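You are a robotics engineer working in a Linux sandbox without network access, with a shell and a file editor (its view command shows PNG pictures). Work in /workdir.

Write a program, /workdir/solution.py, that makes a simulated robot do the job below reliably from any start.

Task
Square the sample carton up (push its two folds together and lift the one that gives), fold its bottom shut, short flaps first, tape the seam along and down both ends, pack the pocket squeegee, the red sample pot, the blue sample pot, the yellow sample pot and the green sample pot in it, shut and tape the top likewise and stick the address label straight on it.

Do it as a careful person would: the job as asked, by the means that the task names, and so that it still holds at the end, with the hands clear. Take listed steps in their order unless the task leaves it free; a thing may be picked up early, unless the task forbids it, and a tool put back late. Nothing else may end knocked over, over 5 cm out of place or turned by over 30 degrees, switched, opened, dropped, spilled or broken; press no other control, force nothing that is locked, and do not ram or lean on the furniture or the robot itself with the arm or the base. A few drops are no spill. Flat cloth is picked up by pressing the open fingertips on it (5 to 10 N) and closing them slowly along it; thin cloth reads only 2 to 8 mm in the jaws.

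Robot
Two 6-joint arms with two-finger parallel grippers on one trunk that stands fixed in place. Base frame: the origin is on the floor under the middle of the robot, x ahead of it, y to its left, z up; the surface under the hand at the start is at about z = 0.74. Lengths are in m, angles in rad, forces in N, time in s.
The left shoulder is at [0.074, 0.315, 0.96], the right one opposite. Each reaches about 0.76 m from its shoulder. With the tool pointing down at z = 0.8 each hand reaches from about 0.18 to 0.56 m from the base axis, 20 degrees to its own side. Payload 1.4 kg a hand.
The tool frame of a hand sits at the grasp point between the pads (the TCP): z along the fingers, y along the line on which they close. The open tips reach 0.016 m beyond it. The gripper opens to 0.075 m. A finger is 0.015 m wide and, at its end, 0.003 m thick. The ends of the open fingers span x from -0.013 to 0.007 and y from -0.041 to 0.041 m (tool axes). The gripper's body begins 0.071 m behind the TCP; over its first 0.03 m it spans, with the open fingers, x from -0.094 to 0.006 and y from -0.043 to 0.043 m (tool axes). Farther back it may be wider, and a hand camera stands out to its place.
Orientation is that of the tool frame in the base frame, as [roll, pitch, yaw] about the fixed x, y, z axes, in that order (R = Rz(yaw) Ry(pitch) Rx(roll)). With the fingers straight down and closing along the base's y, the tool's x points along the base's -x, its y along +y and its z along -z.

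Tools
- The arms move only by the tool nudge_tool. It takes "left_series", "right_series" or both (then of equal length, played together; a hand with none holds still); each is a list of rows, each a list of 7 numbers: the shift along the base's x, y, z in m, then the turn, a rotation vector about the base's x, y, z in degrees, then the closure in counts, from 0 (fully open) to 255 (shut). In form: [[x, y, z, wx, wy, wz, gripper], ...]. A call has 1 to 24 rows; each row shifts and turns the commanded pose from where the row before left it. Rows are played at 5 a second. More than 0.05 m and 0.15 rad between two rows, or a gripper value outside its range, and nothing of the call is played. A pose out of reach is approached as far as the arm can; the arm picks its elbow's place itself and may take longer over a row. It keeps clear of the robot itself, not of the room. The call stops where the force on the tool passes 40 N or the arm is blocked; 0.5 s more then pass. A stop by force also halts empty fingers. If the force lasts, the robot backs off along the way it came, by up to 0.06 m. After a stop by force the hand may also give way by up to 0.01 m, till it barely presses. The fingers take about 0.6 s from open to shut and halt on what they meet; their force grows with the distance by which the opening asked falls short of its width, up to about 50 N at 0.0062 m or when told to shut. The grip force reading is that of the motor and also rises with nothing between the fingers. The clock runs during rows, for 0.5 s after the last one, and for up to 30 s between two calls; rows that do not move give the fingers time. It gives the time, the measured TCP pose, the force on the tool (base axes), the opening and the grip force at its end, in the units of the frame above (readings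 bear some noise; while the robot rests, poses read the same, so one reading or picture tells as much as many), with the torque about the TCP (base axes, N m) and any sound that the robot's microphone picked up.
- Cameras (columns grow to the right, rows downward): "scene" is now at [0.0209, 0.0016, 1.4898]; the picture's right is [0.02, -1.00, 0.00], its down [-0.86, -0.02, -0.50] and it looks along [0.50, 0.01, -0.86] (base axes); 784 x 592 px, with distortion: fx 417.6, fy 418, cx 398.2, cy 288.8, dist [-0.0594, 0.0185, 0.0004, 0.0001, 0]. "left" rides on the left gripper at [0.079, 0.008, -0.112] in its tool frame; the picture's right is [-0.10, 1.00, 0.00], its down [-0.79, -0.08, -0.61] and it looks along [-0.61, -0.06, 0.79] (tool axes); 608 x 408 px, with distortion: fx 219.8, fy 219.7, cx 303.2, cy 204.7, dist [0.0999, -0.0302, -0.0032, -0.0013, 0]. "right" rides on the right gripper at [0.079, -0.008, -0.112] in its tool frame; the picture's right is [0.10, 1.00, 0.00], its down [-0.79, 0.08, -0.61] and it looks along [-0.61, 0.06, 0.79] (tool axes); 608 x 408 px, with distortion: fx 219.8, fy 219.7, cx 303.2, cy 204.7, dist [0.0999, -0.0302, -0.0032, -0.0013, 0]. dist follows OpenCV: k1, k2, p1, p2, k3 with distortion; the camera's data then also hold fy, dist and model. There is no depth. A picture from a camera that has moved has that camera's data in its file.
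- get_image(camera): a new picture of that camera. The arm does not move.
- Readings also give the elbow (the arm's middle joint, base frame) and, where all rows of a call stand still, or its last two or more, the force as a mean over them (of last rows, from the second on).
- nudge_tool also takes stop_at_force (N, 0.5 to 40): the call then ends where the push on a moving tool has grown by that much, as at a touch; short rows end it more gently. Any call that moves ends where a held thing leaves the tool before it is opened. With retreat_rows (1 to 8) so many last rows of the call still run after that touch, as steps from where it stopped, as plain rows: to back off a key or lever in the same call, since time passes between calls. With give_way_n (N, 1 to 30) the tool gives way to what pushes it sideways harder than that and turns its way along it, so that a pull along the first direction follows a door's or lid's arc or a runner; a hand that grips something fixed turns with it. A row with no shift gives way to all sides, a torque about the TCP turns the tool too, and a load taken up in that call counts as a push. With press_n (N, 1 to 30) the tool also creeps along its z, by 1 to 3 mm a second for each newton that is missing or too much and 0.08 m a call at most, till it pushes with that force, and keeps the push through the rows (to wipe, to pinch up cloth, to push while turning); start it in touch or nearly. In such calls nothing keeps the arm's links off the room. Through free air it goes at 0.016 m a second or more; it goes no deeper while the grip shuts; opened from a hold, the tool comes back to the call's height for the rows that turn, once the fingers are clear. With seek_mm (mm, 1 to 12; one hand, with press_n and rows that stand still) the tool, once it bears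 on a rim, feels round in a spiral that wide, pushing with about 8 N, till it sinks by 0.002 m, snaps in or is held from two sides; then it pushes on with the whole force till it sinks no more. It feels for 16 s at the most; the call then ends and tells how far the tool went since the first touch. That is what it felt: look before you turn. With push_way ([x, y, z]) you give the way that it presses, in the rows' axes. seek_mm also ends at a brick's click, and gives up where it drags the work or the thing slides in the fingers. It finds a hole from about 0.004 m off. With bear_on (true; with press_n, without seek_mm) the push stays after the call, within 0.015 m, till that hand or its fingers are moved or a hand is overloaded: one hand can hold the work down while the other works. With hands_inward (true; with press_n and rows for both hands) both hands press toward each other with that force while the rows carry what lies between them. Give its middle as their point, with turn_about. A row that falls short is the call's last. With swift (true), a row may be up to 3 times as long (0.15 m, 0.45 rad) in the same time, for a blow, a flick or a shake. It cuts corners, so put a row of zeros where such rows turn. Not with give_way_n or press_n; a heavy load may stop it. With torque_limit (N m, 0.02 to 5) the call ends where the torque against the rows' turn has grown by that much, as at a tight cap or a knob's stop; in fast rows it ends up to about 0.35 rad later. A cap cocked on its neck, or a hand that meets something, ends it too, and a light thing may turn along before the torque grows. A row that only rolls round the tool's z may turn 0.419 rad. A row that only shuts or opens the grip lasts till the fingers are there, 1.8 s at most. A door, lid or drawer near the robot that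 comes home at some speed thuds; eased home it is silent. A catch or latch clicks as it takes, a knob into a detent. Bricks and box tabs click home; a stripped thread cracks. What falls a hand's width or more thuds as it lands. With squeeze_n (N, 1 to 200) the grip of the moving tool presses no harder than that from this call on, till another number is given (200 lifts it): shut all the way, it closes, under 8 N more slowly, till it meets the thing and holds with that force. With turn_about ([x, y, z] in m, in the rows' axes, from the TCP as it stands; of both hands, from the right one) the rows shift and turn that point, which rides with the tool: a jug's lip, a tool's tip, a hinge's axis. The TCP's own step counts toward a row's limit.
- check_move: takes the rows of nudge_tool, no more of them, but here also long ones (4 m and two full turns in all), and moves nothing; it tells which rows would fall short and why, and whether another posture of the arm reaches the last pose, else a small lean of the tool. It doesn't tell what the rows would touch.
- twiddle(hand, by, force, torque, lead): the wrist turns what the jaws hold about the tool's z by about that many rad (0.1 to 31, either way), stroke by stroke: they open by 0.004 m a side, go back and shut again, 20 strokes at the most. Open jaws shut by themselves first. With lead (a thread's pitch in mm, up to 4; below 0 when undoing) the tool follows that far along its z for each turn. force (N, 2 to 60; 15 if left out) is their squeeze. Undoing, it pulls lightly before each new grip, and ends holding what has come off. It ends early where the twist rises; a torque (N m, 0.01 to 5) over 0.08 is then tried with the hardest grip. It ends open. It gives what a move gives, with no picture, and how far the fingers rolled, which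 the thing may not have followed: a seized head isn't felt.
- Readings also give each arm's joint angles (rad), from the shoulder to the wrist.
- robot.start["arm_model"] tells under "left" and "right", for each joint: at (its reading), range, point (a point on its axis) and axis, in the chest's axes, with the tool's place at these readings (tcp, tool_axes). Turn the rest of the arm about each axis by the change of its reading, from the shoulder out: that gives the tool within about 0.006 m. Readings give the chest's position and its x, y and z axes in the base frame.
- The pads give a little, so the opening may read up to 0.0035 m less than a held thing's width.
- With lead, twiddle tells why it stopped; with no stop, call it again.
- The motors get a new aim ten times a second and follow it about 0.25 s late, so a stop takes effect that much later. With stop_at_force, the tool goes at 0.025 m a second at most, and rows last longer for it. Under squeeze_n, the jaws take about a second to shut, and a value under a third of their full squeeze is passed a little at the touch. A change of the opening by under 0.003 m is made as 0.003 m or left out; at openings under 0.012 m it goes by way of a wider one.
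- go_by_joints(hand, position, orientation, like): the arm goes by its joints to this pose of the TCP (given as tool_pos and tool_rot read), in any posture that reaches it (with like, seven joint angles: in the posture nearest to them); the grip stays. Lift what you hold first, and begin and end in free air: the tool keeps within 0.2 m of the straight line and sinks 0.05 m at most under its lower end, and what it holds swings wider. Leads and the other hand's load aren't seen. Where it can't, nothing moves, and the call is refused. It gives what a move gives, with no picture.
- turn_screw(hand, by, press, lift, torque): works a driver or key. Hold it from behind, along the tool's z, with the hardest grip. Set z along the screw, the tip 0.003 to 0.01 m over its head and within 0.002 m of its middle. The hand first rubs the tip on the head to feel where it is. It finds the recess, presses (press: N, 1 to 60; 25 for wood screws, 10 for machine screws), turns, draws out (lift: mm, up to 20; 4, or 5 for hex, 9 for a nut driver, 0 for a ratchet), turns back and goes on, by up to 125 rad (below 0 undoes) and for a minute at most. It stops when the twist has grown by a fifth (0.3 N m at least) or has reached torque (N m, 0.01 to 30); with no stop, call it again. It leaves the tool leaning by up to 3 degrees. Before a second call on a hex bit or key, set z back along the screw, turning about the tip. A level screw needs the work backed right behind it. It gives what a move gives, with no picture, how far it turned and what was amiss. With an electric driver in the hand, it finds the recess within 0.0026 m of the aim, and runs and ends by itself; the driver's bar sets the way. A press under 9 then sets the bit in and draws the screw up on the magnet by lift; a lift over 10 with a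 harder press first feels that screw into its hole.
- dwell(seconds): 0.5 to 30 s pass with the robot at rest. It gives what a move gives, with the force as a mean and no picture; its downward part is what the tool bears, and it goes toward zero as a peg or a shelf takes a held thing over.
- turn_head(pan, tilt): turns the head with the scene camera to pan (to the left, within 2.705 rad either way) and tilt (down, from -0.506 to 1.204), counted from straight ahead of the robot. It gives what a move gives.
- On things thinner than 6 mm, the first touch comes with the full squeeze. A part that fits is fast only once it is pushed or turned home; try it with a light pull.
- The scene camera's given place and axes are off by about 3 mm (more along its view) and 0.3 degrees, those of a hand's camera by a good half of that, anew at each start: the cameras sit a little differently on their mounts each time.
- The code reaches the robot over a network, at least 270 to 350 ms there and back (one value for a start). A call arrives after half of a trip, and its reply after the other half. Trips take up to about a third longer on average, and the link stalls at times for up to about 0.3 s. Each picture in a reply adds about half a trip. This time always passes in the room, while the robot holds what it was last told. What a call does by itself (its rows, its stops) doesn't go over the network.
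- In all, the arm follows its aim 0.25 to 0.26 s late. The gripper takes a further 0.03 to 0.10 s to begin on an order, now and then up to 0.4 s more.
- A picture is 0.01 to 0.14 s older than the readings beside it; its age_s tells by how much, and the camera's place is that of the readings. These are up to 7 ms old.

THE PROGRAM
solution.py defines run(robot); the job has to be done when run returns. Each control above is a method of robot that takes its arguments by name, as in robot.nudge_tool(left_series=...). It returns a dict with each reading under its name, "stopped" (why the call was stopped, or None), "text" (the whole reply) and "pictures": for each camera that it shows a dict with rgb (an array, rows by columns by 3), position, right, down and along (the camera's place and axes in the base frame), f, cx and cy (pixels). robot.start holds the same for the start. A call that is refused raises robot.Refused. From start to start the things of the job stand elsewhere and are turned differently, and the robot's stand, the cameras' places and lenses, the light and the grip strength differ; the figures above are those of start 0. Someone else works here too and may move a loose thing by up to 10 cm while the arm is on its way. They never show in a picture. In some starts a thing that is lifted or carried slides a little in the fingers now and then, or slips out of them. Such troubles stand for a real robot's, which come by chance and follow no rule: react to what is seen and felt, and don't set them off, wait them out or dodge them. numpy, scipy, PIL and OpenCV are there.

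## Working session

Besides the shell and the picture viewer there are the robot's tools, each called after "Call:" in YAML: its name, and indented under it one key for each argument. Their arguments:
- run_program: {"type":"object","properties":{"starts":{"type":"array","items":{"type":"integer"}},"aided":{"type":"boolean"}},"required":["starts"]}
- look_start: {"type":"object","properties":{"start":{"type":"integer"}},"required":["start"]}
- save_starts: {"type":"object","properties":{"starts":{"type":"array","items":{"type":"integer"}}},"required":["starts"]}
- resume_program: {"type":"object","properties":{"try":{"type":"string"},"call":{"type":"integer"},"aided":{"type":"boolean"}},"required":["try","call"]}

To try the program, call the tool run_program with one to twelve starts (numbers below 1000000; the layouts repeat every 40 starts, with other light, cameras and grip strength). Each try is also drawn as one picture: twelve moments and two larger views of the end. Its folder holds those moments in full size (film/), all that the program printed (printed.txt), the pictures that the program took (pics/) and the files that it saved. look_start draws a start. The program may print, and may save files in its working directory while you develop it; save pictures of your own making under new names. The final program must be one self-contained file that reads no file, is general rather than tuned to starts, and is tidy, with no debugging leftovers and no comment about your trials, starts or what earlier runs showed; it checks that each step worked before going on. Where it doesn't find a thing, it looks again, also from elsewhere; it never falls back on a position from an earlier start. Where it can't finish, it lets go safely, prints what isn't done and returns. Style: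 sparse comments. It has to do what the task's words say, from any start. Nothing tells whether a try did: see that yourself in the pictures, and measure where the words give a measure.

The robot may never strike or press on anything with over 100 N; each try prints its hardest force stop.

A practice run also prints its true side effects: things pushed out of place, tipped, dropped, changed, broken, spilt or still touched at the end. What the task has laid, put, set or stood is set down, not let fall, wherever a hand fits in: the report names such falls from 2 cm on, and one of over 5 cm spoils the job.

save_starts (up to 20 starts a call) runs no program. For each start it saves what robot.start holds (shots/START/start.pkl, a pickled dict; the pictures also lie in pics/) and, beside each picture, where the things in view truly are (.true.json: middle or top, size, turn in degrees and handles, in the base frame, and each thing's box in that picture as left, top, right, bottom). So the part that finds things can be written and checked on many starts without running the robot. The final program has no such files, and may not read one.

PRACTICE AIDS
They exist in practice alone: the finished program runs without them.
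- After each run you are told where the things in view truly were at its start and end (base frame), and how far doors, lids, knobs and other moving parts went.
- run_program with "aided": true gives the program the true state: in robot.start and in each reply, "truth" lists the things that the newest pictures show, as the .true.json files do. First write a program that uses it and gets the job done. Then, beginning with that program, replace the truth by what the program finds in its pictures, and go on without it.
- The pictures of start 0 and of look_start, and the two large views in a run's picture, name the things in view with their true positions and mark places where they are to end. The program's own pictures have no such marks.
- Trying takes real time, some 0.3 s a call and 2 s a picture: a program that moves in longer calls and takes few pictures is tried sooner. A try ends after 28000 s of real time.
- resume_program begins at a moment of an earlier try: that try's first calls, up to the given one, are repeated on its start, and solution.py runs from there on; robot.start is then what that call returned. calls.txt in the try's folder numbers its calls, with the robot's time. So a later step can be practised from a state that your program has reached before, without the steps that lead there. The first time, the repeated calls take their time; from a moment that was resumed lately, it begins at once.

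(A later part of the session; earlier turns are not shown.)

```bash
cd /workdir/dev && sed -n 278,425p job.py
```

```text
    def roll_over(self):
        """Turns the carton a quarter turn forward between both hands."""
        roll, below, ahead = self.roll, MIDDLE[self.roll], FORWARD[self.roll]

        def station(x, spot, first, share, force=0.0):
            a = np.radians(88 * share)
            height = below * np.cos(a) + ahead * np.sin(a) + np.interp(share, (0, 0.7, 1), (0.02, 0.016, 0.006))
            return clamp(x[:3] + min(1.0, 2 * share) * (spot - x[:3]), height, first - 88 * share, force)

        def first_pitch(x):
            return max((66, 58, 73), key=lambda p: min(0.01, self.room.spare([clamp(x, below, p, 0, 0.015)])))

        def worth(spot):
            load = held_by(clamp(x, below, first)['left'], outline(roll, x))
            room = min(self.room.spare([station(x, spot, first, share) for share in (0.25, 0.5, 0.75)], loads=(load, NOTHING)),
                       self.room.spare([clamp(spot, ahead, first - 88, 0, 0.015)]), self.standing_room(roll + 90, np.r_[spot, x[3:]]),
                       self.clamp_pitch(roll + 90, spot)[0])
            return min(room, 0.012) - 0.0007 * (((spot - usual) / vec(0.05, 0.05, 8)) ** 2).sum()
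        usual = vec(0.41, -0.06, -90)
        x, first = self.take(first_pitch, lambda x: self.room.spare([clamp(x, below, 66, 0, 0.015)]), usual)
        spot = best_spot(worth, usual)
        self.body.through([station(x, spot, first, share, 6) for share in np.linspace(0, 1, 13)], step=0.02, turn=0.08)
        if roll == 90:
            self.expect(short=0, long=0)
        self.put(spot, roll + 90, first - 88)

    def roll_to(self, roll):
        while self.roll < roll:
            self.roll_over()


def best_spot(worth, usual):
    best = vec(*usual)
    for enough, ys, turns in ((0.011, (-0.08, -0.03, 0.02, 0.07), (-14, 0, 14)), (0.003, (-0.12, 0.11, 0.15, 0.19), (-20, -7, 7, 20))):
        if worth(best) < enough:
            start = max((vec(x, y, turn) + usual for x in (-0.09, -0.045, 0, 0.045) for y in ys for turn in turns), key=worth)
            best = max(best, climb(worth, start, (0.025, 0.025, 8), 90, 0.011), key=worth)
    return best


def flat_carton(x):
    return vec(*x[:2] + 0.075 * _rz(x[2])[:2, 0], np.degrees(x[2]), 2, 0, 0, 0, 0)


class Folder(Bench):
    """Squares the carton, folds its flaps and tapes them."""

    def scoop_slope(self, x):
        """The room for the right hand at the flat carton's fold, and its best slope."""
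        return max((min(most, self.room.spare([{'right': scooping(x, 0.268, 0, slope)}], (0, 0.075))), slope) for slope, most in ((36, 0.012), (45, 0.007)))

    def squaring_room(self, x):
        square = np.r_[tube(x, 0, 0, 0)[:2], x[2], 90, x[4:]]
        return min(self.scoop_slope(x)[0], self.room.spare([{'right': squeezing(x, 0.37)}], (0, 0.075)),
                   self.room.spare([{'left': backstop(x, 48, 0, 0.01), 'right': shearing(x, a, 5, 0.01)} for a in (15, 115)]),
                   self.clamp_pitch(0, square)[0])

    def expect_walls(self, angle):
        self.expect((*tube(self.carton, 0.075 * np.cos(np.radians(angle)), 0, 0)[:2], self.carton[2]), walls=angle)

    def open_tube(self):
        """Lifts the right fold and pushes it toward the left one until the walls part."""
        body, spans = self.body, []

        def station(x, gap=0.008, along=0.27, height=0.018):
            return {'left': backstop(x, 30, height if gap else -0.003, gap), 'right': scooping(x, along, height, self.scoop_slope(x)[1])}
        x = self.begin(station, 0.08, self.squaring_room, (0.38, -0.12, -95), right=0.075)
        body.through([station(x, *under) for under in ((0.005, 0.266, -0.003), (0, 0.25, -0.003), (0, 0.236, 0.002), (0, 0.225, 0.03))], step=0.006)
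        body.move(right=squeezing(x, 0.37), step=0.006)
        for force in (6, 11, 16, 20, 24, 27, 30):
            body.move(left=backstop(x, 30, force=force), right=squeezing(x, 0.363 - 0.0003 * force, force), step=0.006, rest=2)
            spans.append(np.linalg.norm(body.pose('right')[0] - body.pose('left')[0]))
            if spans[0] - spans[-1] > 0.008:
                break
        body.wait(3)
        _, u, _ = axes_of(x)
        body.move(right=[shifted(body.pose('right'), d) for d in (0.03 * u - 0.02 * Z, 0.085 * u - 0.03 * Z, 0.1 * u)], step=0.012)
        body.move(left=backstop(x, 30, 0.005, 0.008), step=0.01)
        self.expect(walls=14)
        self.finish(0.08, walls=12)

    def raise_walls(self):
        """Pushes the right fold up and over toward the left one."""
        body = self.body
        x = self.begin(lambda x: {'left': backstop(x, 48, 0.018, 0.008), 'right': shearing(x, x[3], 0, 0.02)}, 0.08)
        body.move(left=[backstop(x, 48, 0.004, -0.002), backstop(x, 48, gap=-0.002)], right=shearing(x, x[3]), step=0.006)
        first = max(x[3] + 3, 35)
        body.move(right=[shearing(x, a, np.interp(a, (10, 35), (6, 4))) for a in (x[3], *np.linspace(x[3] + 3, first, 6))], step=0.008)
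        body.follow([{'right': shearing(x, a, 4)} for a in (*np.arange(first + 8, 110, 9), 114, 114)], limit=9, step=0.01)
        body.wait(30)
        body.relax('right')
        body.move(right=[shearing(x, a, 2 * (a > 95)) for a in range(107, 56, -7)] + [shearing(x, 58, 0, 0.02)], step=0.012)
        body.move(left=backstop(x, 48, 0.005, 0.012), step=0.01)
        self.expect_walls(62)
        self.finish(0.08, walls=16)

    def rock(self, angle, seconds):
        """Leads the upper wall over, so that the creases are bent to that angle for a while."""
        body, braced = self.body, self.carton[3] < 78

        def station(x):
            return {'right': on_tube(x, x[3], height=0.015), **({'left': backstop(x, 48, 0.018, 0.008)} if braced else {})}

        def lead(angles):
            body.follow([{'right': on_tube(x, a, np.interp(a, (90, 135), (12, 9)), 0.08 * (a - x[3]))} for a in angles], limit=6, yielding=['right'], step=0.01)
        x = self.begin(station, 0.05)
        if braced:
            body.move(left=[backstop(x, 48, 0.004, -0.002), backstop(x, 48, gap=-0.002)], step=0.006)
        body.move(right=[on_tube(x, x[3], force) for force in (0, 12)], step=0.008)
        if braced:
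            lead(np.arange(x[3] + 5, 101, 6))
            body.move(left=[backstop(x, 48, 0.004, 0.02), backstop(x, 60, 0.06, 0.07)], step=0.015)
            self.park('left')
        first = 98 if braced else x[3]
        lead([*np.linspace(first, angle, int(abs(angle - first) / 7) + 2)[1:], angle])
        self.look()
        body.wait(seconds)
        body.relax('right')
        body.move(right=[on_tube(x, a, 8 * (1 - share), 0.08 * (angle - x[3]) * (1 - share)) for a, share in zip(np.linspace(angle, 91, 6), np.linspace(0, 1, 6))], step=0.01)
        self.expect_walls(88)
        return self.finish(0.06, walls=16)[3]

    def square_up(self):
        seconds, back, self.loose = 20, 90, {'walls': 16}
        for _ in range(10):
            angle = self.carton[3]
            if abs(angle - 90) < 1.6:
                return
            if angle < 5:
                self.expect(walls=2)
                self.open_tube()
            elif angle < 50:
                self.raise_walls()
            elif angle < 90:
                self.rock(137, seconds)
                seconds, back = 30, 90
            else:
                back -= 1.2 * (angle - 90)
                self.rock(back, 0.5)
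        raise Trouble('the carton does not stay square')

    def fold_short(self):
        body, deepest, self.loose = self.body, {'left': 135, 'right': 118 if self.packed else 135}, {'short': 20}

        def station(x, share, first=-25, pushing=1.0):
            angles = {h: first + share * (deepest[h] - first) for h in SIDE}
            return {h: on_short_flap(h, self.rim(x), a, pushing * np.interp(a, (-5, 0, 30, 140), (0, 0.08, 0.2, 0.42))) for h, a in angles.items()}
```

```bash
cd /workdir/dev && cat poses.py room.py
```

```text
FORWARD = {0: 0.126, 90: 0.0785, 180: 0.0528}
ROLLER, ROLLER_RADIUS = vec(0.139, -0.049, 0), 0.012
WALL, PAD_EDGE = HALF_L + 0.002 + ROLLER_RADIUS, vec(0.007, 0, 0.016)
HUB, GUN_HEIGHT = vec(0.036, 0.009, 0), 0.029
GRIP_AT, GRIP = vec(-0.055, -0.017, -0.006), rot(Y, -15) @ DOWN @ rot(Z, 180)
GUN_BEADS = np.r_[beads((-0.143, -0.017, 0), (-0.03, -0.017, 0), 0.016, 7), [(0.128, -0.04, 0, 0.027), (0.09, -0.02, 0, 0.027)],
                  np.c_[HUB + ring_edges(0.03)[:, 0], np.full(8, 0.029)]]
RIM = Shape([((s * 0.083, 0, 0.006), (0.003, 0.125, 0.006)) for s in (-1, 1)] + [((0, s * 0.123, 0.006), (0.085, 0.003, 0.006)) for s in (-1, 1)])
FULL_TRAY = Shape([((0, 0, -0.1), (0.086, 0.126, 0.112))])
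BERTH = Shape([((0, 0.026, 0.037), (0.062, 0.061, 0.039)), ((0, 0, 0.075), (0.044, 0.063, 0.006))])
WELL = Shape([((s * 0.1245, 0, 0.09), (0.02, 0.115, 0.09)) for s in (-1, 1)] + [((0, s * 0.0945, 0.09), (0.145, 0.02, 0.09)) for s in (-1, 1)])
POT_BEADS = np.c_[np.concatenate([ring_edges(0.024).reshape(-1, 3)[::3] + z * Z for z in (0.007, 0.043)]), np.full(32, 0.003)]
SQUEEGEE_BEADS = np.concatenate([beads((-0.042, y, z), (0.042, y, z), 0.003, 7) for y in (-0.024, 0, 0.024) for z in (0.007, 0.023)])


def held_by(pose, balls):
    """Balls in the axes of a tool."""
    return np.c_[(balls[:, :3] - pose[0]) @ pose[1], balls[:, 3]]


def outline(roll, x):
    """Balls spread over the carton's walls and flaps."""
    grid = np.array([(a, b, 0) for a in np.linspace(-1, 1, 6) for b in (-1, 1)])
    points = np.concatenate([middle + grid * half @ R.T for middle, R, half, _ in Carton(roll).blocks(x)])
    return np.c_[points, np.full(len(points), 0.003)]


def axes_of(x, height=0.0):
    """The carton's middle at a height over the table, its long axis (to the right) and its short one (away)."""
    o, C = standing_at(x)
    return o + height * Z, C[:, 0], C[:, 1]


def leaning(toward, deg, camera):
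    """Tool axes for fingers that point down while the hand leans toward a level direction."""
    a = np.radians(deg)
    return frame(-unit(toward) * np.sin(a) - Z * np.cos(a), camera)


def touch(point, R, force=(0, 0, 0), tip=TIP):
    return pressing((point - R @ tip, R), force, point)


def homeward(h, point):
    return vec(0.06 - point[0], 0.3 * SIDE[h] - point[1], 0)


def dragging(h, x, before, force=0.0, height=0.0):
    """A closed hand on the flat carton, leaning sideways, where the fingertips grip best."""
    point, last = (o - 0.1 * SIDE[h] * u for o, u, _ in (axes_of(y, 0.012 + height) for y in (x, before)))
    home, ahead = homeward(h, point), (point - last) / (np.linalg.norm(point - last) + 0.002)
    R = leaning(home, np.interp(np.linalg.norm(home), (0.25, 0.65), (15, 48)), SIDE[h] * cross(home, Z))
    return touch(point, R, force * (0.3 * ahead - Z))


def tube(x, along, across, height):
    """A point given from the middle of the wall on which the carton lies."""
    o, u, w = axes_of(x, height)
    return o + (along - 0.075 * np.cos(np.radians(x[3]))) * u + across * w


def backstop(x, lean, height=-0.003, gap=0.0, force=0.0):
    """The closed left hand on the table against the left fold."""
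    _, u, w = axes_of(x)
    return touch(tube(x, -0.107 - gap, -0.015, height), leaning(-u, lean, -w), force * (0.3 * u - 0.45 * Z))


def scooping(x, along, height, slope):
    """The open right hand's lower fingertip at the flat carton's right fold."""
    _, u, w = axes_of(x)
    R = leaning(u, 90 - slope, -w)
    return touch(tube(x, along, -0.032, height), R, tip=TIP - np.sign(R[2, 1]) * 0.0405 * Y)


def squeezing(x, length, force=0.0):
    """The lifted right fold between the open fingers, at that distance from the left fold."""
    fold = vec(-0.105, 0) + length * rot(Z, 20)[:2, 0]
    point = tube(x, fold[0], 0, fold[1])
    return pressing(scooping(x, *fold - 0.087 * rot(Z, 35)[:2, 0], 35), force * unit(tube(x, -0.105, -0.015, 0) - point), point)


def shearing(x, angle, force=0.0, gap=0.0):
    """Upright closed fingers that push the right fold toward the left one, with the walls at that angle."""
    _, u, w = axes_of(x)
    a = np.radians(angle)
    fold = tube(x, 0.105 + 0.152 * np.cos(a), -0.025, 0.004 + 0.152 * np.sin(a))
    inward = unit(tube(x, -0.105, -0.025, 0) - fold)
    point = fold - gap * inward
    return pressing((point + 0.009 * u - min(0.016, fold[2] - TABLE - 0.02) * Z, frame(-Z, -w)), force * inward, point)


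def on_tube(x, angle, down=0.0, over=0.0, height=0.0):
    """The closed right hand on the upper wall, pushing down the side walls, which stand at that angle, and across them."""
    _, u, w = axes_of(x)
    up = rot(w, -angle) @ u
    return touch(tube(x, 0.065, -0.01, 0.005 + height) + 0.152 * up, leaning(u, 38, -w), over * cross(up, w) - down * up)


def clamp(x, height, pitch, force=0.0, gap=0.0, weight=0.0):
    """Both closed hands on the middles of the end walls, with one pitch or a pitch each."""
    c, u, w = axes_of(x, height)
    return {h: touch(c - SIDE[h] * (HALF_L + gap) * u, rot(u, a) @ leaning(-SIDE[h] * u, 42, -w), force * SIDE[h] * u + weight / 2 * Z)
            for h, a in zip(SIDE, np.broadcast_to(pitch, 2))}


def on_short_flap(h, rim, angle, moment=0.0):
    c, u, w = rim
    n, a = -SIDE[h] * u, np.radians(angle)
    out, lever = n * np.cos(a) + Z * np.sin(a), np.interp(angle, (80, 135), (0.06, 0.042))
    point = c + HALF_L * n + lever * (Z * np.cos(a) - n * np.sin(a)) + 0.003 * out - 0.032 * w
    return touch(point, leaning(n, np.interp(angle, (0, 90, 135), (35, 28, 16)), -w), -moment / lever * out)


def inside_short_flap(h, rim, angle, moment=0.0):
    c, u, w = rim
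    n, a = -SIDE[h] * u, np.radians(angle)
    out = n * np.cos(a) + Z * np.sin(a)
    point = c + HALF_L * n + 0.055 * (Z * np.cos(a) - n * np.sin(a)) - 0.006 * out - 0.01 * w
    return touch(point, rot(u, 15) @ leaning(n, np.interp(angle, (-55, 0), (25, 0)), -w), moment / 0.055 * out)


def on_flap_root(rim, share=0.0, away=0.0, height=0.0):
    """The right hand on the folded short flap at its end, near the crease, where the flap gives least."""
    c, u, w = rim
    lean = unit(u - 0.6 * w)
    return touch(c + 0.091 * u - 0.028 * w + (height - 0.0064 * share) * Z, leaning(lean, 40, cross(lean, Z)), away * w - 16 * share * Z)


def astride_near_flap(rim, share=0.0, away=0.0, height=0.0):
    """The right hand's jaws on the upright near flap, just above its crease."""
    c, u, w = rim
    return touch(c + 0.075 * u - (HALF_W - 0.001) * w + (0.014 + height) * Z, leaning(u, 6, -u), away * w - 6 * share * Z)


def on_long_flap(rim, side, along, angle, moment, R, pull=0.0):
    """A fingertip on the far (1) or the near (-1) long flap. R makes the tool's axes from the way out of the flap."""
    c, u, w = rim
    n, a = side * w, np.radians(angle)
    out, up = n * np.cos(a) + Z * np.sin(a), Z * np.cos(a) - n * np.sin(a)
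    point = c + 0.004 * Z + along * u + HALF_W * n + 0.058 * up + 0.003 * out
    return touch(point, R(out), -moment / 0.058 * (out + 0.3 * np.cos(a) * up) - pull * n, vec(-0.003, 0, 0.017))


def on_near_flap(rim, angle, moment=0.0):
    return on_long_flap(rim, -1, 0.03, angle, moment, lambda out: leaning(-rim[2], np.interp(angle, (30, 88), (20, 30)), -rim[1]))


def on_far_flap(rim, angle, moment=0.0):
    """The left hand rolls with the flap, so that the side of its fingertip, which grips best, stays on it."""
    z = leaning(rot(Z, -np.interp(angle, (20, 70), (38, 12))) @ -rim[1], np.interp(angle, (0, 20, 45, 70), (73, 67, 54, 44)), X)[:, 2]
    return on_long_flap(rim, 1, 0.06, angle, moment, lambda out: frame(z, cross(out, z)))


def holding_far_flap(rim, angle, moment=0.0, pull=0.0):
    """The left hand turned so that the near flap can pass it."""
    R = leaning(rot(Z, -np.interp(angle, (45, 88), (28, 16))) @ -rim[1], np.interp(angle, (45, 88), (55, 47)), -rim[2])
    return on_long_flap(rim, 1, 0.0, angle, moment, lambda out: R, pull)


def on_seam(top, force=0.0, height=0.0):
    """The open left hand with a finger on each long flap."""
    c, u, _ = top
    return touch(c - 0.04 * u + height * Z, leaning(-u, 45, -u), -force * Z, PAD_EDGE)


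def on_corner(top, force=0.0, height=0.0):
    c, u, w = top
    return touch(c - 0.07 * u + 0.054 * w + height * Z, leaning(w - u, 58, rot(Z, 187) @ u), -force * Z, vec(0.004, 0, 0.016))


def rolling(top, along, height, lean, force=(0, 0, 0)):
    """The gun nose down with its roller there, to lay tape from the right end to the left."""
    c, u, w = top
    point, G = c + along * u + height * Z, rot(w, -lean) @ np.column_stack([-Z, u, -w])
    return pressing((point + G @ (GRIP_AT - ROLLER), G @ GRIP), force, point)


def roller_of(pose):
    return pose[0] + pose[1] @ GRIP.T @ (ROLLER - GRIP_AT)


def on_handle(x, turn=0.0, grip=GRIP):
    o, G = standing_at(x)
    return o + G @ GRIP_AT + GUN_HEIGHT * Z, rot(Z, turn) @ G @ grip


def pinching(point, along, dip, turn):
    """The right hand on the near end of a label that runs that way."""
    across = cross(Z, along)
    return touch(point, rot(across, dip) @ rot(Z, turn) @ frame(along, across))


def laying(middle, along, height, turn):
    """The hand with the label, whose far end lies in its place."""
    return pinching(middle + (0.057 - np.sqrt(0.1 ** 2 - min(height, 0.064) ** 2)) * along + height * Z, along, 25, turn)


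def on_label(h, middle, u, along, force=0.0, height=0.0):
    n = -SIDE[h] * u
    return touch(middle + along * n + height * Z, leaning(n, 45, n), -force * Z, PAD_EDGE)


def beads(a, b, radius, count):
    return np.c_[np.linspace(a, b, count), np.full(count, radius)]


def finger_beads():
    z = np.linspace(0.0145, -0.068, 9)
    thick = np.interp(z, (-0.05, -0.012, 0.016), (0.022, 0.006, 0.003))
    back = np.interp(z, (-0.068, -0.038, -0.009, 0.016), (-0.075, -0.056, -0.033, -0.013))
    return np.concatenate([beads((0.007 - t / 2, t / 2, z), (x + t / 2, t / 2, z), t / 2, 4) for z, t, x in zip(z, thick, back)])


FINGER = finger_beads()
PALM = np.concatenate([beads((-0.009, y, -0.086), (-0.079, y, -0.086), 0.016, 4) for y in (-0.028, 0, 0.028)] + [
    beads((-0.044, 0, -0.115), (-0.044, 0, -0.166), 0.032, 3), beads((-0.01, 0, -0.135), (0.07, 0, -0.122), 0.007, 6), [(0.083, 0, -0.117, 0.019)]])
FOREARM = np.c_[np.linspace((0, 0, 0.01), (0.225, 0, 0.06), 8), (0.066, 0.07, 0.07, 0.068, 0.062, 0.054, 0.046, 0.04)]
NOTHING = np.zeros((0, 4))
TIP = vec(-0.003, 0, 0.016)


def carried(balls, p, R):
    return np.c_[p + balls[:, :3] @ R.T, balls[:, 3]]


def arm_beads(h, pose, width=0.0, load=NOTHING):
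    """Balls (x, y, z, radius) that cover the load and the fingers, and those that cover the rest of the arm."""
    finger = FINGER + vec(0, width / 2, 0, 0)
    q = ik(h, *pose[:2])[0]
    _, _, P, axes = chain(h, q)
    wrist = P[4] + np.outer((0, 0.5, 0, 0), P[3] - P[4]) + np.outer((0, 0, 0.037, 0.075), SIDE[h] * axes[4])
    links = np.r_[np.c_[np.r_[wrist, P[1] + np.outer((0.55, 0.75), P[2] - P[1])], np.full(6, 0.04)],
                  carried(FOREARM, P[2], _rz(-SIDE[h] * q[0]) @ _ry(q[1] + q[2] - PI / 2))]
    return carried(np.r_[load, finger, finger * vec(1, -1, 1, 1)], *pose[:2]), np.r_[carried(PALM, *pose[:2]), links]


class Blocks:
    """Boxes (middle, axes, half sizes, rounding about their z) to keep clear of."""

    def __init__(self, blocks):
        self.middle, self.R, self.half, self.rounding = map(np.array, zip(*blocks))

    def clearance(self, balls):
        d, r = abs((balls[:, :3] - self.middle[:, None]) @ self.R) - self.half[:, None], self.rounding[:, None]

        def outside(a, b):
            return np.hypot(np.maximum(a, 0), np.maximum(b, 0)) + np.minimum(np.maximum(a, b), 0)
        return (outside(outside(d[..., 0] + r, d[..., 1] + r) - r, d[..., 2]) - balls[:, 3]).min()


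def between(a, b):
    return (cdist(a[:, :3], b[:, :3]) - a[:, None, 3] - b[None, :, 3]).min()


def standing_at(x):
    return vec(x[0], x[1], TABLE), rot(Z, x[2])


class Room:
    """What stands where, and how the arms get about in between."""

    def __init__(self, body):
        self.body, self.things, self.known, self.edge = body, {}, {}, 0.0
        self.held, self.unknown_below = dict.fromkeys(SIDE, NOTHING), TABLE + 0.09
        self.fixed = [(vec(0.02, 0, 0.77), np.eye(3), vec(0.148, 0.43, 0.102), 0.0), (vec(0, 0, 1.2), np.eye(3), vec(0.05, 0.05, 0.32), 0.05)]
        self.trunk = Blocks(self.fixed)

    def add_poster(self, ends):
        u = unit(vec(*ends[1] - ends[0], 0))
        R = frame(rot(u, 15) @ Z, u)
        self.fixed.append((vec(*ends.mean(0), TABLE) + R @ vec(0, -0.02, 0.14), R, vec(max(np.linalg.norm(ends[1] - ends[0]) / 2, 0.21), 0.02, 0.145), 0.0))

    def solids(self, skip=()):
        for name, (shape, x) in self.things.items():
            if self.known.get(name, (None,))[0] is not x:
                self.known[name] = x, shape.blocks(x)
        return [block for name in self.things if name not in skip for block in self.known[name][1]]

    def blocks(self, skip=()):
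        return self.fixed + self.solids(skip)

    def judge(self, h, skip=(), width=0.0, load=NOTHING, more=(), apart=False):
        """A function that tells how much room, in m, a pose leaves; 0.1 rad to a joint's limit counts as 0.01 m."""
        blocks = Blocks(self.blocks(skip) + list(more))
        other = OTHER[h]
        beside = np.concatenate(arm_beads(other, self.body.pose(other), self.body.width(other), self.held[other]))

        def room(pose):
            tips, arm = arm_beads(h, pose, width, load)
            balls = np.r_[tips, arm]
            return min(0.1 * self.body.margin(h, pose), blocks.clearance(balls), (arm[:, 2] - arm[:, 3]).min() - TABLE,
                       between(balls, beside) if apart else 1.0)
        return room

    def spare(self, stations, widths=(0.0, 0.0), loads=(NOTHING, NOTHING)):
        """The least room that the left and the right hand have, beside the carton, at these stations."""
        blocks, least = Blocks(self.blocks(['carton'])), 1.0
        for station in stations:
            arms = []
            for h, pose in station.items():
                tips, arm = arm_beads(h, pose, widths[h == 'right'], loads[h == 'right'])
                arms.append(np.r_[tips, arm])
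                least = min(least, 0.1 * self.body.margin(h, pose), blocks.clearance(arms[-1]), (arm[:, 2] - arm[:, 3]).min() - TABLE)
                if len(pose) > 2 and self.trunk.clearance(arm) < 0.02 + 0.004 * np.linalg.norm(pose[2][:3]):
                    least = min(least, self.trunk.clearance(arm_beads(h, self.body.command(h, pose))[1]) + 0.008)
            if len(arms) == 2:
                least = min(least, between(*arms) + 0.004)
        return least

    def route(self, h, goal):
        """Poses through free air to the goal, straight in the joints or by a detour."""
        cal, width = self.body.cal[h], max(self.body.width(h), self.body.opening(h))
        room = self.judge(h, width=width, load=self.held[h], apart=True, more=[(vec(0.6, 0, self.unknown_below - 0.1), np.eye(3), vec(1, 1, 0.1), 0.0)])
        ends = self.body.aim(h), goal
        q0, q1 = (np.clip(cal.joints(*pose[:2])[0], Q_MIN + 0.07, Q_MAX - 0.07) for pose in ends)
        tight = [room(pose) for pose in ends]
        rng, detours = np.random.default_rng(0), []
        for _ in range(150):
            shares = np.sort(rng.uniform(0, 1, rng.integers(1, 3))).round(rng.integers(0, 2))
            raised = vec(0, -0.25, -0.1, 0.1, 0, 0) + vec(0.25, 0.2, 0.25, 0.35, 0.25, 0.2) * rng.normal(size=(len(shares), 6))
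            detours.append([q0, *np.clip(q0 + shares[:, None] * (q1 - q0) + raised * rng.uniform(0.3, 1.5), Q_MIN + vec(0.25, 0.25, 0.6, 0.25, 0.25, 0.25), Q_MAX - 0.25), q1])
        best = -1.0, None
        for way in [[q0, q1]] + sorted(detours, key=lambda w: np.linalg.norm(np.diff(w, axis=0), axis=1).sum()):
            stations = np.concatenate([np.linspace(a, b, int(abs(b - a).max() / 0.085) + 2)[1:] for a, b in zip(way, way[1:])])
            worst = 1.0
            for q in rng.permutation(stations):
                need = min(0.015, *(t + 0.02 * np.linalg.norm(q - e) for t, e in zip(tight, (q0, q1))))
                worst = min(worst, room(cal.true(*chain(h, q)[:2])) - need)
                if worst < best[0]:
                    break
            if worst > best[0]:
                best = worst, stations
            if worst > -0.003:
                break
        return [cal.true(*chain(h, q)[:2]) for q in best[1][:-1]] + [goal], best[0]

    def travel(self, **goals):
        """Takes the hands through free air, together if their ways stay apart."""
        self.body.relax(*goals)
        for h in self.body.astray & set(goals):
            self.body.anchor(h)
        ways = {h: self.route(h, goal) for h, goal in goals.items()}
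        if len(ways) == 2:
            n = max(len(way) for way, _ in ways.values())
            even = {h: way + way[-1:] * (n - len(way)) for h, (way, _) in ways.items()}
            gaps = [between(*(np.concatenate(arm_beads(h, even[h][k], self.body.width(h), self.held[h])) for h in SIDE)) for k in range(n)]
            if min(gaps) > min(0.03, gaps[0] - 0.003, gaps[-1] - 0.003) and min(spare for _, spare in ways.values()) > -0.01:
                return self.body.move(**even, step=0.049, turn=0.148)
            for h in sorted(ways, key=lambda h: -ways[h][1]):
                self.travel(**{h: goals[h]})
        else:
            self.body.move(**{h: way for h, (way, _) in ways.items()}, step=0.049, turn=0.148)


def climb(worth, start, scale, rounds=150, enough=np.inf):
    """The numbers near start that are worth the most."""
    rng, best = np.random.default_rng(0), vec(*start)
    most = worth(best)
    for size in np.geomspace(1.0, 0.06, rounds):
        if most > enough:
            break
        trial = best + size * vec(*scale) * rng.normal(size=len(best)) * (rng.random(len(best)) < 0.75)
        value = worth(trial)
        if value > most:
            best, most = trial, value
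    return best


def eased(room, pose, pivot, shift=0.0, enough=0.012):
    """The pose, turned about a point of the tool and shifted sideways as little as gives it enough room."""
    point = pose[0] + pose[1] @ pivot

    def bent(d):
        R = expm(0.15 * d[:3]) @ pose[1]
        return point + shift * vec(d[3], d[4], 0) - R @ pivot, R
    return bent(climb(lambda d: min(room(bent(d)), enough) - 0.0006 * np.linalg.norm(d), np.zeros(5), np.ones(5), 130, enough - 1e-4))


def way_up(room, pose, height, pivot=TIP, step=0.028):
    """Poses that lead up from this one, bent as far as the reach and the things around ask."""
    way, count = [pose[:2]], int(np.ceil(height / step))
    for k in range(count):
        way.append(eased(room, shifted(way[-1], height / count * Z), pivot, 0.005, min(0.014, room(pose) + 0.003 * (k + 1))))
    return way
```

```bash
cd /workdir/dev && cat arms.py dbg.py
```

```text
class Trouble(Exception):
    """A step that could not be done."""


class Halted(Trouble):
    """A move that the robot cut short."""


def pressing(pose, force=(0, 0, 0), point=None):
    """A pose together with the force that the hand is to exert there at a point."""
    p, R = pose[:2]
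    force = np.asarray(force, float)
    return p, R, np.r_[force, cross((p if point is None else point) - p, force)]


def blend(a, b, t):
    return a[0] + t * (b[0] - a[0]), expm(t * logm(b[1] @ a[1].T)) @ a[1], a[2] + t * (b[2] - a[2])


def shifted(pose, d):
    return (pose[0] + d, *pose[1:])


class Calibration:
    """How an arm truly stands: joint zeros, shift and turn of its foot, shift and turn of its camera."""
    SIGMA = np.r_[np.radians([0.6, 0.6, 1.0, 4.0, 3.0, 1.0]), [0.012] * 3, np.radians([0.4, 0.7, 0.3]),
                  [0.0017] * 3, np.radians([0.2] * 3)]

    def __init__(self, hand, x=None):
        self.hand = hand
        self.x = np.zeros(18) if x is None else x
        self.foot = vec(0.06, 0.3 * SIDE[hand], 0.92)
        self.tilt = expm(self.x[9:12])

    def true(self, p, R):
        p, R = chain(self.hand, ik(self.hand, p, R)[0] + self.x[:6])[:2]
        return self.foot + self.tilt @ (p - self.foot) + self.x[6:9], self.tilt @ R

    def joints(self, p, R):
        q, margin = ik(self.hand, self.foot + self.tilt.T @ (p - self.x[6:9] - self.foot), self.tilt.T @ R)
        q = q - self.x[:6]
        return q, min(np.min(q - Q_MIN), np.min(Q_MAX - q), margin)

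    def read(self, p, R):
        return chain(self.hand, self.joints(p, R)[0])[:2]

    def camera(self, reading, place, axes):
        p, R = self.true(*reading)
        to_true = R @ reading[1].T
        return p + to_true @ (place - reading[0]) + R @ self.x[12:15], R @ expm(self.x[15:18]) @ R.T @ to_true @ axes


class Body:
    """The two arms and the cameras, in true coordinates. Forces are made by bending the soft joints."""
    STIFFNESS = vec(80, 80, 70, 10, 11, 10)

    def __init__(self, robot):
        self.robot = robot
        self.last = robot.start
        self.cal = {h: Calibration(h) for h in SIDE}
        self.grip = {h: 0.0 for h in SIDE}
        self.load = {h: (0.0, np.zeros(3)) for h in SIDE}
        self.head, self.heard = np.zeros(6), ''
        self.sent, self.goal, self.trim, self.astray = {}, {}, {}, set()
        for h in SIDE:
            self.rebase(h, self.reading(h))

    def rebase(self, h, sent):
        self.sent[h], self.goal[h], self.trim[h] = sent, pressing(self.pose(h)), np.zeros(6)

    def anchor(self, h):
        """Makes the robot's commanded pose known again; for a hand in free air."""
        p, R = self.reading(h)
        try:
            self.call('go_by_joints', hand=h, position=list(p), orientation=list(Rotation.from_matrix(R).as_euler('xyz')),
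                      like=self.last[h + '_joint angles'])
        except self.robot.Refused:
            return
        self.rebase(h, (p, R))
        self.astray.discard(h)

    def call(self, name, **args):
        reply = getattr(self.robot, name)(**args)
        if 'left_tool_pos' in reply:
            self.last = reply
        self.heard += ' '.join(line for line in reply['text'].split('\n') if 'heard' in line)
        return reply

    def reading(self, h):
        return np.array(self.last[h + '_tool_pos']), Rotation.from_euler('xyz', self.last[h + '_tool_rot']).as_matrix()

    def pose(self, h):
        return self.cal[h].true(*self.reading(h))

    def aim(self, h):
        return self.goal[h][:2]

    def width(self, h):
        return self.last[h + '_gripper_width']

    def opening(self, h):
        return max(self.width(h) * (self.grip[h] == 255), 0.075 * (1 - self.grip[h] / 255))

    def margin(self, h, pose):
        """How far, in rad, the joints stay from their limits, also when they are bent for a push."""
        q, margin = self.cal[h].joints(*pose[:2])
        if len(pose) > 2 and pose[2].any():
            q = q + self.bend(h, q, pose[2])
            margin = min(margin, np.min(q - Q_MIN) + 0.04, np.min(Q_MAX - q) + 0.04)
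        return margin

    def look(self, camera='scene'):
        view = View(self.call('get_image', camera=camera)['pictures'][camera])
        view.name = camera
        view.given = view.p, view.R
        view.hands = {h: (*self.pose(h), self.width(h)) for h in SIDE}
        if camera == 'scene':
            view.p, view.R = view.p + view.R @ self.head[:3], view.R @ expm(self.head[3:])
        else:
            view.reading = self.reading(camera)
            view.p, view.R = self.cal[camera].camera(view.reading, *view.given)
        return view

    def bend(self, h, q, push):
        p, R, points, axes = chain(h, q)
        weight, centre = self.load[h]
        force, moment = push[:3] + weight * Z, push[3:] + cross(R @ centre, weight * Z)
        return (axes * (np.cross(p - points, force) + moment)).sum(1) / self.STIFFNESS

    def command(self, h, pose):
        """The pose to ask for, so that the arm gets to this one under its load and its push."""
        q = self.cal[h].joints(*pose[:2])[0]
        q = q + self.bend(h, q, pose[2]) + self.trim[h]
        return chain(h, np.clip(q, Q_MIN + vec(0.06, 0.06, 0.27, 0.06, 0.06, 0.06), Q_MAX - 0.06))[:2]

    def move(self, left=None, right=None, step=0.04, turn=0.12, rest=0, **options):
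        """Takes each hand through its poses; lists of equal length are played in step."""
        ways = {h: w if isinstance(w, list) else [w] for h, w in (('left', left), ('right', right)) if w is not None}
        legs = max(len(w) for w in ways.values())
        ways = {h: [self.goal[h]] + [s if len(s) > 2 else pressing(s) for s in w + [w[-1]] * (legs - len(w))]
                for h, w in ways.items()}
        stations = {h: [] for h in ways}
        for i in range(legs):
            n = 1
            for h, w in ways.items():
                (p0, R0), (p1, R1) = (stations[h] or [self.sent[h]])[-1], self.command(h, w[i + 1])
                n = max(n, int(np.ceil(max(np.linalg.norm(p1 - p0) / step, np.linalg.norm(logm(R1 @ R0.T)) / turn) - 0.01)))
            for h, w in ways.items():
                stations[h] += [self.command(h, blend(w[i], w[i + 1], (k + 1) / n)) for k in range(n)]
        for h, w in ways.items():
            stations[h] += [stations[h][-1]] * rest
            self.goal[h] = w[-1]
        self.play(stations, **options)

    def through(self, stations, **options):
        self.move(**{h: [s[h] for s in stations] for h in stations[0]}, **options)

    def wait(self, seconds):
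        count = int(np.ceil(seconds / 30))
        for _ in range(count):
            self.call('dwell', seconds=max(0.5, seconds / count))

    def rows(self, h, way):
        """The rows that lead through commanded poses, and the pose after each."""
        rows, poses, (p, R) = [], [], self.sent[h]
        for p1, R1 in way:
            d, w = p1 - p, logm(R1 @ R.T)
            cut = min(1.0, 0.049 / (np.linalg.norm(d) + 1e-9), 0.148 / (np.linalg.norm(w) + 1e-9))
            rows.append([round(float(v), 6) for v in (*(d * cut), *np.degrees(w * cut), self.grip[h])])
            p, R = p + d * cut, expm(w * cut) @ R
            poses.append((p, R))
        return rows, poses

    def play(self, stations, **options):
        done, lost, total = 0, 0.0, len(next(iter(stations.values())))
        size = int(np.ceil(total / np.ceil(total / 24)))
        while done < total:
            parts = {h: self.rows(h, way[done:done + size]) for h, way in stations.items()}
            reply = self.call('nudge_tool', **{h + '_series': rows for h, (rows, _) in parts.items()}, **options)
            short = re.findall(r'(\w+) hand out of reach.*?\(row (\d+).*?short by ([\d.]+) m and ([\d.]+) rad', reply['text'])
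            count = min([size, total - done] + [int(row) for _, row, _, _ in short])
            done += count
            lost += sum(float(shift) + 0.1 * float(turn) + 0.001 for _, _, shift, turn in short)
            self.sent.update({h: poses[count - 1] for h, (_, poses) in parts.items()})
            strayed = list(stations) if reply['stopped'] else [h for h, *_ in short]
            self.astray.update(SIDE if reply['stopped'] else strayed)
            if reply['stopped'] or lost > 0.013:
                for h in stations:
                    self.rebase(h, self.reading(h) if h in strayed else self.sent[h])
                raise Halted('an arm was stopped' if reply['stopped'] else 'a pose is out of reach')

    def settle(self, *hands, tries=2, within=0.0015):
        """Trims the command until the readings meet the goal; for hands that touch nothing."""
        for _ in range(tries):
            off = {}
            for h in hands:
                (p, R), (p1, R1) = self.aim(h), self.pose(h)
                if np.linalg.norm(p - p1) > within or np.linalg.norm(logm(R @ R1.T)) > 10 * within:
                    error = self.cal[h].joints(p, R)[0] - self.cal[h].joints(p1, R1)[0]
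                    self.trim[h] = self.trim[h] + np.clip(error, -0.5 / self.STIFFNESS - 0.01, 0.5 / self.STIFFNESS + 0.01)
                    off[h] = self.goal[h]
            if not off:
                return
            self.move(**off)

    def correct(self, h, limit, yielding):
        """Bends the joints further by what they lag; a yielding hand may lag along its push."""
        (p, R, push), now = self.goal[h], self.pose(h)
        if yielding and np.linalg.norm(push[:3]) > 0.1:
            n = unit(push[:3])
            lever = np.cross(push[:3], push[3:]) / (push[:3] @ push[:3])
            p = p + n * (n @ (now[0] + now[1] @ R.T @ lever - p - lever))
        q = self.cal[h].joints(p, R)[0]
        trim = self.trim[h] + 0.8 * (q - self.cal[h].joints(*now)[0])
        self.trim[h] = trim * min(1.0, limit / (np.linalg.norm(self.extra(h, trim)) + 1e-9))

    def extra(self, h, trim=None):
        """The force at the TCP that a trim of the joints amounts to."""
        p, _, points, axes = chain(h, self.cal[h].joints(*self.aim(h))[0])
        weight = 1 / np.sqrt(self.STIFFNESS)
        torque = self.STIFFNESS * (self.trim[h] if trim is None else trim)
        return np.linalg.lstsq(np.cross(axes, p - points) * weight[:, None], torque * weight, rcond=None)[0]

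    def follow(self, poses, limit=15, yielding=(), **options):
        """Goes through poses (by hand) one at a time and makes up for the lag after each."""
        for pose in poses:
            self.move(**pose, **options)
            for h in pose:
                self.correct(h, limit, h in yielding)

    def relax(self, *hands):
        for h in hands:
            self.trim[h] = np.zeros(6)

    def let_up(self, *hands):
        """Takes the push off the hands where they stand."""
        self.relax(*hands)
        self.move(**{h: self.pose(h) for h in hands}, step=0.012)

    def jaws(self, rows=4, left=None, right=None, **options):
        """Sets the openings, in m."""
        hands = {h: w for h, w in (('left', left), ('right', right)) if w is not None}
        for h, w in hands.items():
            self.grip[h] = float(np.clip(round(255 * (1 - w / 0.075)), 0, 255))
        self.play({h: [self.sent[h]] * rows for h in hands}, **options)


import pickle, time, os, sys, traceback
np.set_printoptions(precision=4, suppress=True, linewidth=200)
LOG = open('log.txt', 'w')
SEEN = .6
RESUME, STOP, T0 = None, 99, time.time()


def log(*a):
    print(*a, file=LOG, flush=True)


class Counted:
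    def __init__(self, robot, n=0):
        self._r, self.n, self.start, self.Refused = robot, n, robot.start, robot.Refused
        self.truth = {t['name']: t for t in robot.start.get('truth') or []}
        self.fresh = []

    def __getattr__(self, name):
        f = getattr(self._r, name)

        def g(**kw):
            r = f(**kw)
            self.n += 1
            if r.get('truth'):
                self.fresh = [t['name'] for t in r['truth']]
                self.truth.update({t['name']: t for t in r['truth']})
            if name != 'get_image':
                extra = [l[:150] for l in r['text'].split('\n') if not l.startswith(('time_s', 'left_', 'right_', 'chest', 'head pan', 'left joints', 'right joints', 'stops so far', 'heard: rip'))]
                if any(extra):
                    log(f'  #{self.n} {name}', extra)
                TRACE.write(f'#{self.n} {name} {sys._getframe(2).f_code.co_name} {callers()} {state(JOB.body, r)} {"RIP" * ("rip" in r["text"].split())}\n'); TRACE.flush()
            return r
        return g


TRACE = open('trace.txt', 'w')


def callers():
    f, out = sys._getframe(2), []
    while f:
        if isinstance(f.f_locals.get('self'), Bench) and not f.f_code.co_name.startswith(('_', '<')): out.append(f.f_code.co_name)
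        f = f.f_back
    return '<'.join(out[:3])


def state(b, r):
    b.last, s = r if 'left_tool_pos' in r else b.last, ''
    for h in SIDE:
        (p, R), (p0, R0) = b.pose(h), b.aim(h)
        if np.linalg.norm(p0 - PARK[h][0]) > .01:
            s += f' | {h[0]} {(p * 1000).round().astype(int)} lag {((p - p0) * 1000).round().astype(int)} {np.degrees(np.linalg.norm(logm(R @ R0.T))):.0f}d F {np.array(b.last[h + "_force"]).round().astype(int)} w{b.width(h) * 1000:.0f}'
    return f't={b.last["time_s"]:.0f}' + s


def _wrap(owner, name, after):
    f = owner[name] if isinstance(owner, dict) else getattr(owner, name)

    def _g(*a, **k):
        r = f(*a, **k)
        after(r, *a, **k)
        return r
    owner.__setitem__(name, _g) if isinstance(owner, dict) else setattr(owner, name, _g)


def _saved(v, b, camera='scene'):
    v.n = n = b.robot.n; b.robot.view = v
    v.truth = {k: b.robot.truth[k] for k in b.robot.fresh}
    os.makedirs('v', exist_ok=True)
    v.things = {k: (getattr(s, 'roll', None), x) for k, (s, x) in JOB.things.items()}
    pickle.dump(v.__dict__, open(f'v/{n:04d}_{camera}.pkl', 'wb'))


def truth_of(view):
    T = view.truth
    ang = ' '.join(''.join(w[0] for w in k[14:].split()).replace('f', 'F', 1 if 'front' in k else 0).rstrip('f') + f"={T[k]['now']:.0f}" for k in sorted(T) if 'now' in T[k] and abs(T[k]['now']) > 1.5)
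    P = {k[14:].split()[0]: vec(*T[k]['centre']) for k in T if k.endswith('wall')}
    if 'sample carton' in T: P['front'] = vec(*T['sample carton']['centre'])
    for a, b, turn in (('left', 'right', 0), ('front', 'back', None)):
        if a in P and b in P:
            return f'{((P[a] + P[b]) * 500).round().astype(int)} {heading(P[b] - P[a]):.1f} {ang}'
    return ang


def fx(x):
    return '[' + ' '.join(f'{v:.0f}' for v in np.multiply(x[:2], 1000)) + ' ' + ' '.join(f'{v:.1f}' if i < 2 else f'{v:.0f}' for i, v in enumerate(x[2:])) + ']'


SHARES = []
_wrap(Body, 'look', _saved)
_wrap(Bench, 'look', lambda v, job, *a: callers().split('<')[0] not in ('locate', 'views', 'calibrate', 'take_stock', 'in_place') and log(f'  #{v.n} look', truth_of(v)))
_wrap(globals(), 'fit', lambda r, *a, **k: SHARES.append(round(r[1], 2)))


def _located(r, job, pan=None, **free):
    view = job.body.robot.view
    if callers().startswith('in_place') and r[1] > SEEN and abs((r[0] - job.carton)[:2]).max() < .003: return
    log(f'  #{view.n} {callers().split("<")[0]} {fx(r[0])} {r[1]:.2f} {"" if r[1] > SEEN else "NOT FOUND"} | T {truth_of(view)}'); SHARES.clear()


TRUE_NAME = {'gun': 'red tape gun', 'feeder': 'address label', 'squeegee': 'pocket squeegee', 'tray': 'goods tray', **{c: c + ' sample pot' for c in POTS}}


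def off(job, name):
    t, x = job.body.robot.truth.get(TRUE_NAME[name]), job.things[name][1]
    return f'{name} {fx(x)}' + (f' err {fx((*(x[:2] - t["centre"][:2]), ((x[2] - t["yaw"] + 180) % 360 - 180) * (name not in POTS)))}' if t else '')


def _moved(r, b, left=None, right=None, **kw):
    for h, w in (('left', left), ('right', right)):
        if w is None: continue
        w = w if isinstance(w, list) else [w]
        ms = [b.cal[h].joints(*p[:2]) for p in w]
        k = int(np.argmin([m for _, m in ms])); q, m = ms[k]
        if m < 0.055:
            log(f'  !! #{b.robot.n} {callers()} {h} margin {m:.2f} at {k}/{len(w)} j{int(np.argmin(np.minimum(q - Q_MIN, Q_MAX - q))) + 1}')


def _arranged(r, job, need, usual, pressed=True):
    log(f'  arranged {fx(job.carton[:3])} need {need(job.carton) * 1000:.0f} stand {job.standing_room(job.roll, job.carton, pressed) * 1000:.0f} clamp {job.clamp_pitch(job.roll, job.carton)[0] * 1000:.0f}')


def _packed(r, job, name):
    o, C = standing_at(job.carton); T = job.body.robot.truth
    log(f'  put_in {r}', {k[0]: fx((*(C.T @ (vec(*T[TRUE_NAME[k]]['centre']) - o))[:2], T[TRUE_NAME[k]]['centre'][2] * 1000, T[TRUE_NAME[k]]['tilt'], (T[TRUE_NAME[k]]['yaw'] - job.carton[2]) * (k not in POTS))) for k in job.packed if TRUE_NAME[k] in T})


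def _released(way, job, x, pose):
    room = job.room.judge('left', ['carton'], 0.061, job.room.held['left'], WELL.blocks(x[:3]))
    log(f'  way room {[round(room(p) * 1000) for p in way]}')


_wrap(Bench, 'locate', _located)
_wrap(globals(), 'taped_share', lambda r, *a: log('  taped', r))
_wrap(globals(), 'paper_share', lambda r, *a: log(f'  paper {r:.2f}'))
_wrap(Bench, 'search', lambda r, job, h, *names, **k: log('  search', '; '.join(off(job, n) for n in names)))
_wrap(Bench, 'arrange', _arranged)
_wrap(Folder, 'hover', lambda r, job, h, name, *a: log(f'  #{job.body.robot.n} hover', off(job, name), SHARES[-1:]))
_wrap(Job, 'plan_grip', lambda r, job, name, *a: log(f'  grip {name} {r[0].round()} room {r[1] * 1000:.0f}'))
_wrap(Job, 'lower_in', lambda r, job, n: r or log(f'  #{job.body.robot.n} lower_in failed'))
_wrap(globals(), 'still_there', lambda r, *a: r < .88 and log(f'  #{JOB.body.robot.n} still_there {r:.2f}'))
_wrap(Job, 'put_in', _packed)
_wrap(Body, 'move', _moved)
_let_go = Job.let_go
Job.let_go = lambda job, final: (log(f'  ** #{job.body.robot.n} TROUBLE', sys.exc_info()[1], '<'.join(f.name for f in traceback.extract_tb(sys.exc_info()[2])[::-1] if f.name[0] not in '_<')), _let_go(job, final))
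_wrap(Room, 'route', lambda r, room, h, goal: r[1] < -0.004 and log(f'  !! route {h} {callers()} {r[1] * 1000:.0f}'))


def keep(job, i):
    b = job.body
    d = {k: v for k, v in b.__dict__.items() if k not in ('robot', 'cal', 'last')}
    more = {k: v for k, v in job.__dict__.items() if k not in ('body', 'room', 'things', 'view', 'seen')}
    more['backdrops'] = {p: {**v.__dict__, 'slopes': {}} for p, v in job.backdrops.items()}
    things = {k: (getattr(s, 'roll', None), x) for k, (s, x) in job.things.items()}
    room = {k: v for k, v in job.room.__dict__.items() if k not in ('body', 'things', 'known', 'trunk')}
    pickle.dump((d, {h: c.x for h, c in b.cal.items()}, b.robot.n, b.robot.truth, more, things, room), open(f'state_{i}.pkl', 'wb'))


def run(robot):
    global JOB
    JOB = job = Job(Counted(robot))
    b, first = job.body, 0
    if RESUME:
        first = RESUME[1]
        d, cal, b.robot.n, b.robot.truth, more, things, room = pickle.load(open(f'/workdir/runs/{RESUME[0]}/state_{first}.pkl', 'rb'))
        b.__dict__.update(d); job.__dict__.update(more); room['fixed'][:2] = job.room.fixed; job.room.__dict__.update(room)
        b.cal = {h: Calibration(h, x) for h, x in cal.items()}
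        for p in PANS:
            v = View.__new__(View); v.__dict__.update(more['backdrops'][p] if 'backdrops' in more else pickle.load(open('/workdir/runs/048_start16/v/0036_scene.pkl', 'rb')))
            if 'backdrops' not in more: v.backdrop = None; backdrop(v, v.things['carton'][1])
            job.backdrops[p] = v
        job.things.update({k: (SHAPES[k] if r is None else Carton(r), x) for k, (r, x) in things.items()})
        job.packed = list(job.packed); job.see_carton()
    for i, (text, step) in list(enumerate(job.steps()))[first:STOP]:
        keep(job, i)
        log(f'== {i} {text} call {b.robot.n} t={b.last["time_s"]:.0f} real {time.time() - T0:.0f}')
        try:
            job.attempt(step)
            if i == 0: log('  edge', round(job.room.edge, 3), 'poster', [p[0].round(3) for p in job.room.fixed[2:]])
        except Exception:
            log(traceback.format_exc()[-900:])
            return
    keep(job, i + 1)
    log(f'== end call {b.robot.n} t={b.last["time_s"]:.0f} real {time.time() - T0:.0f}')
```

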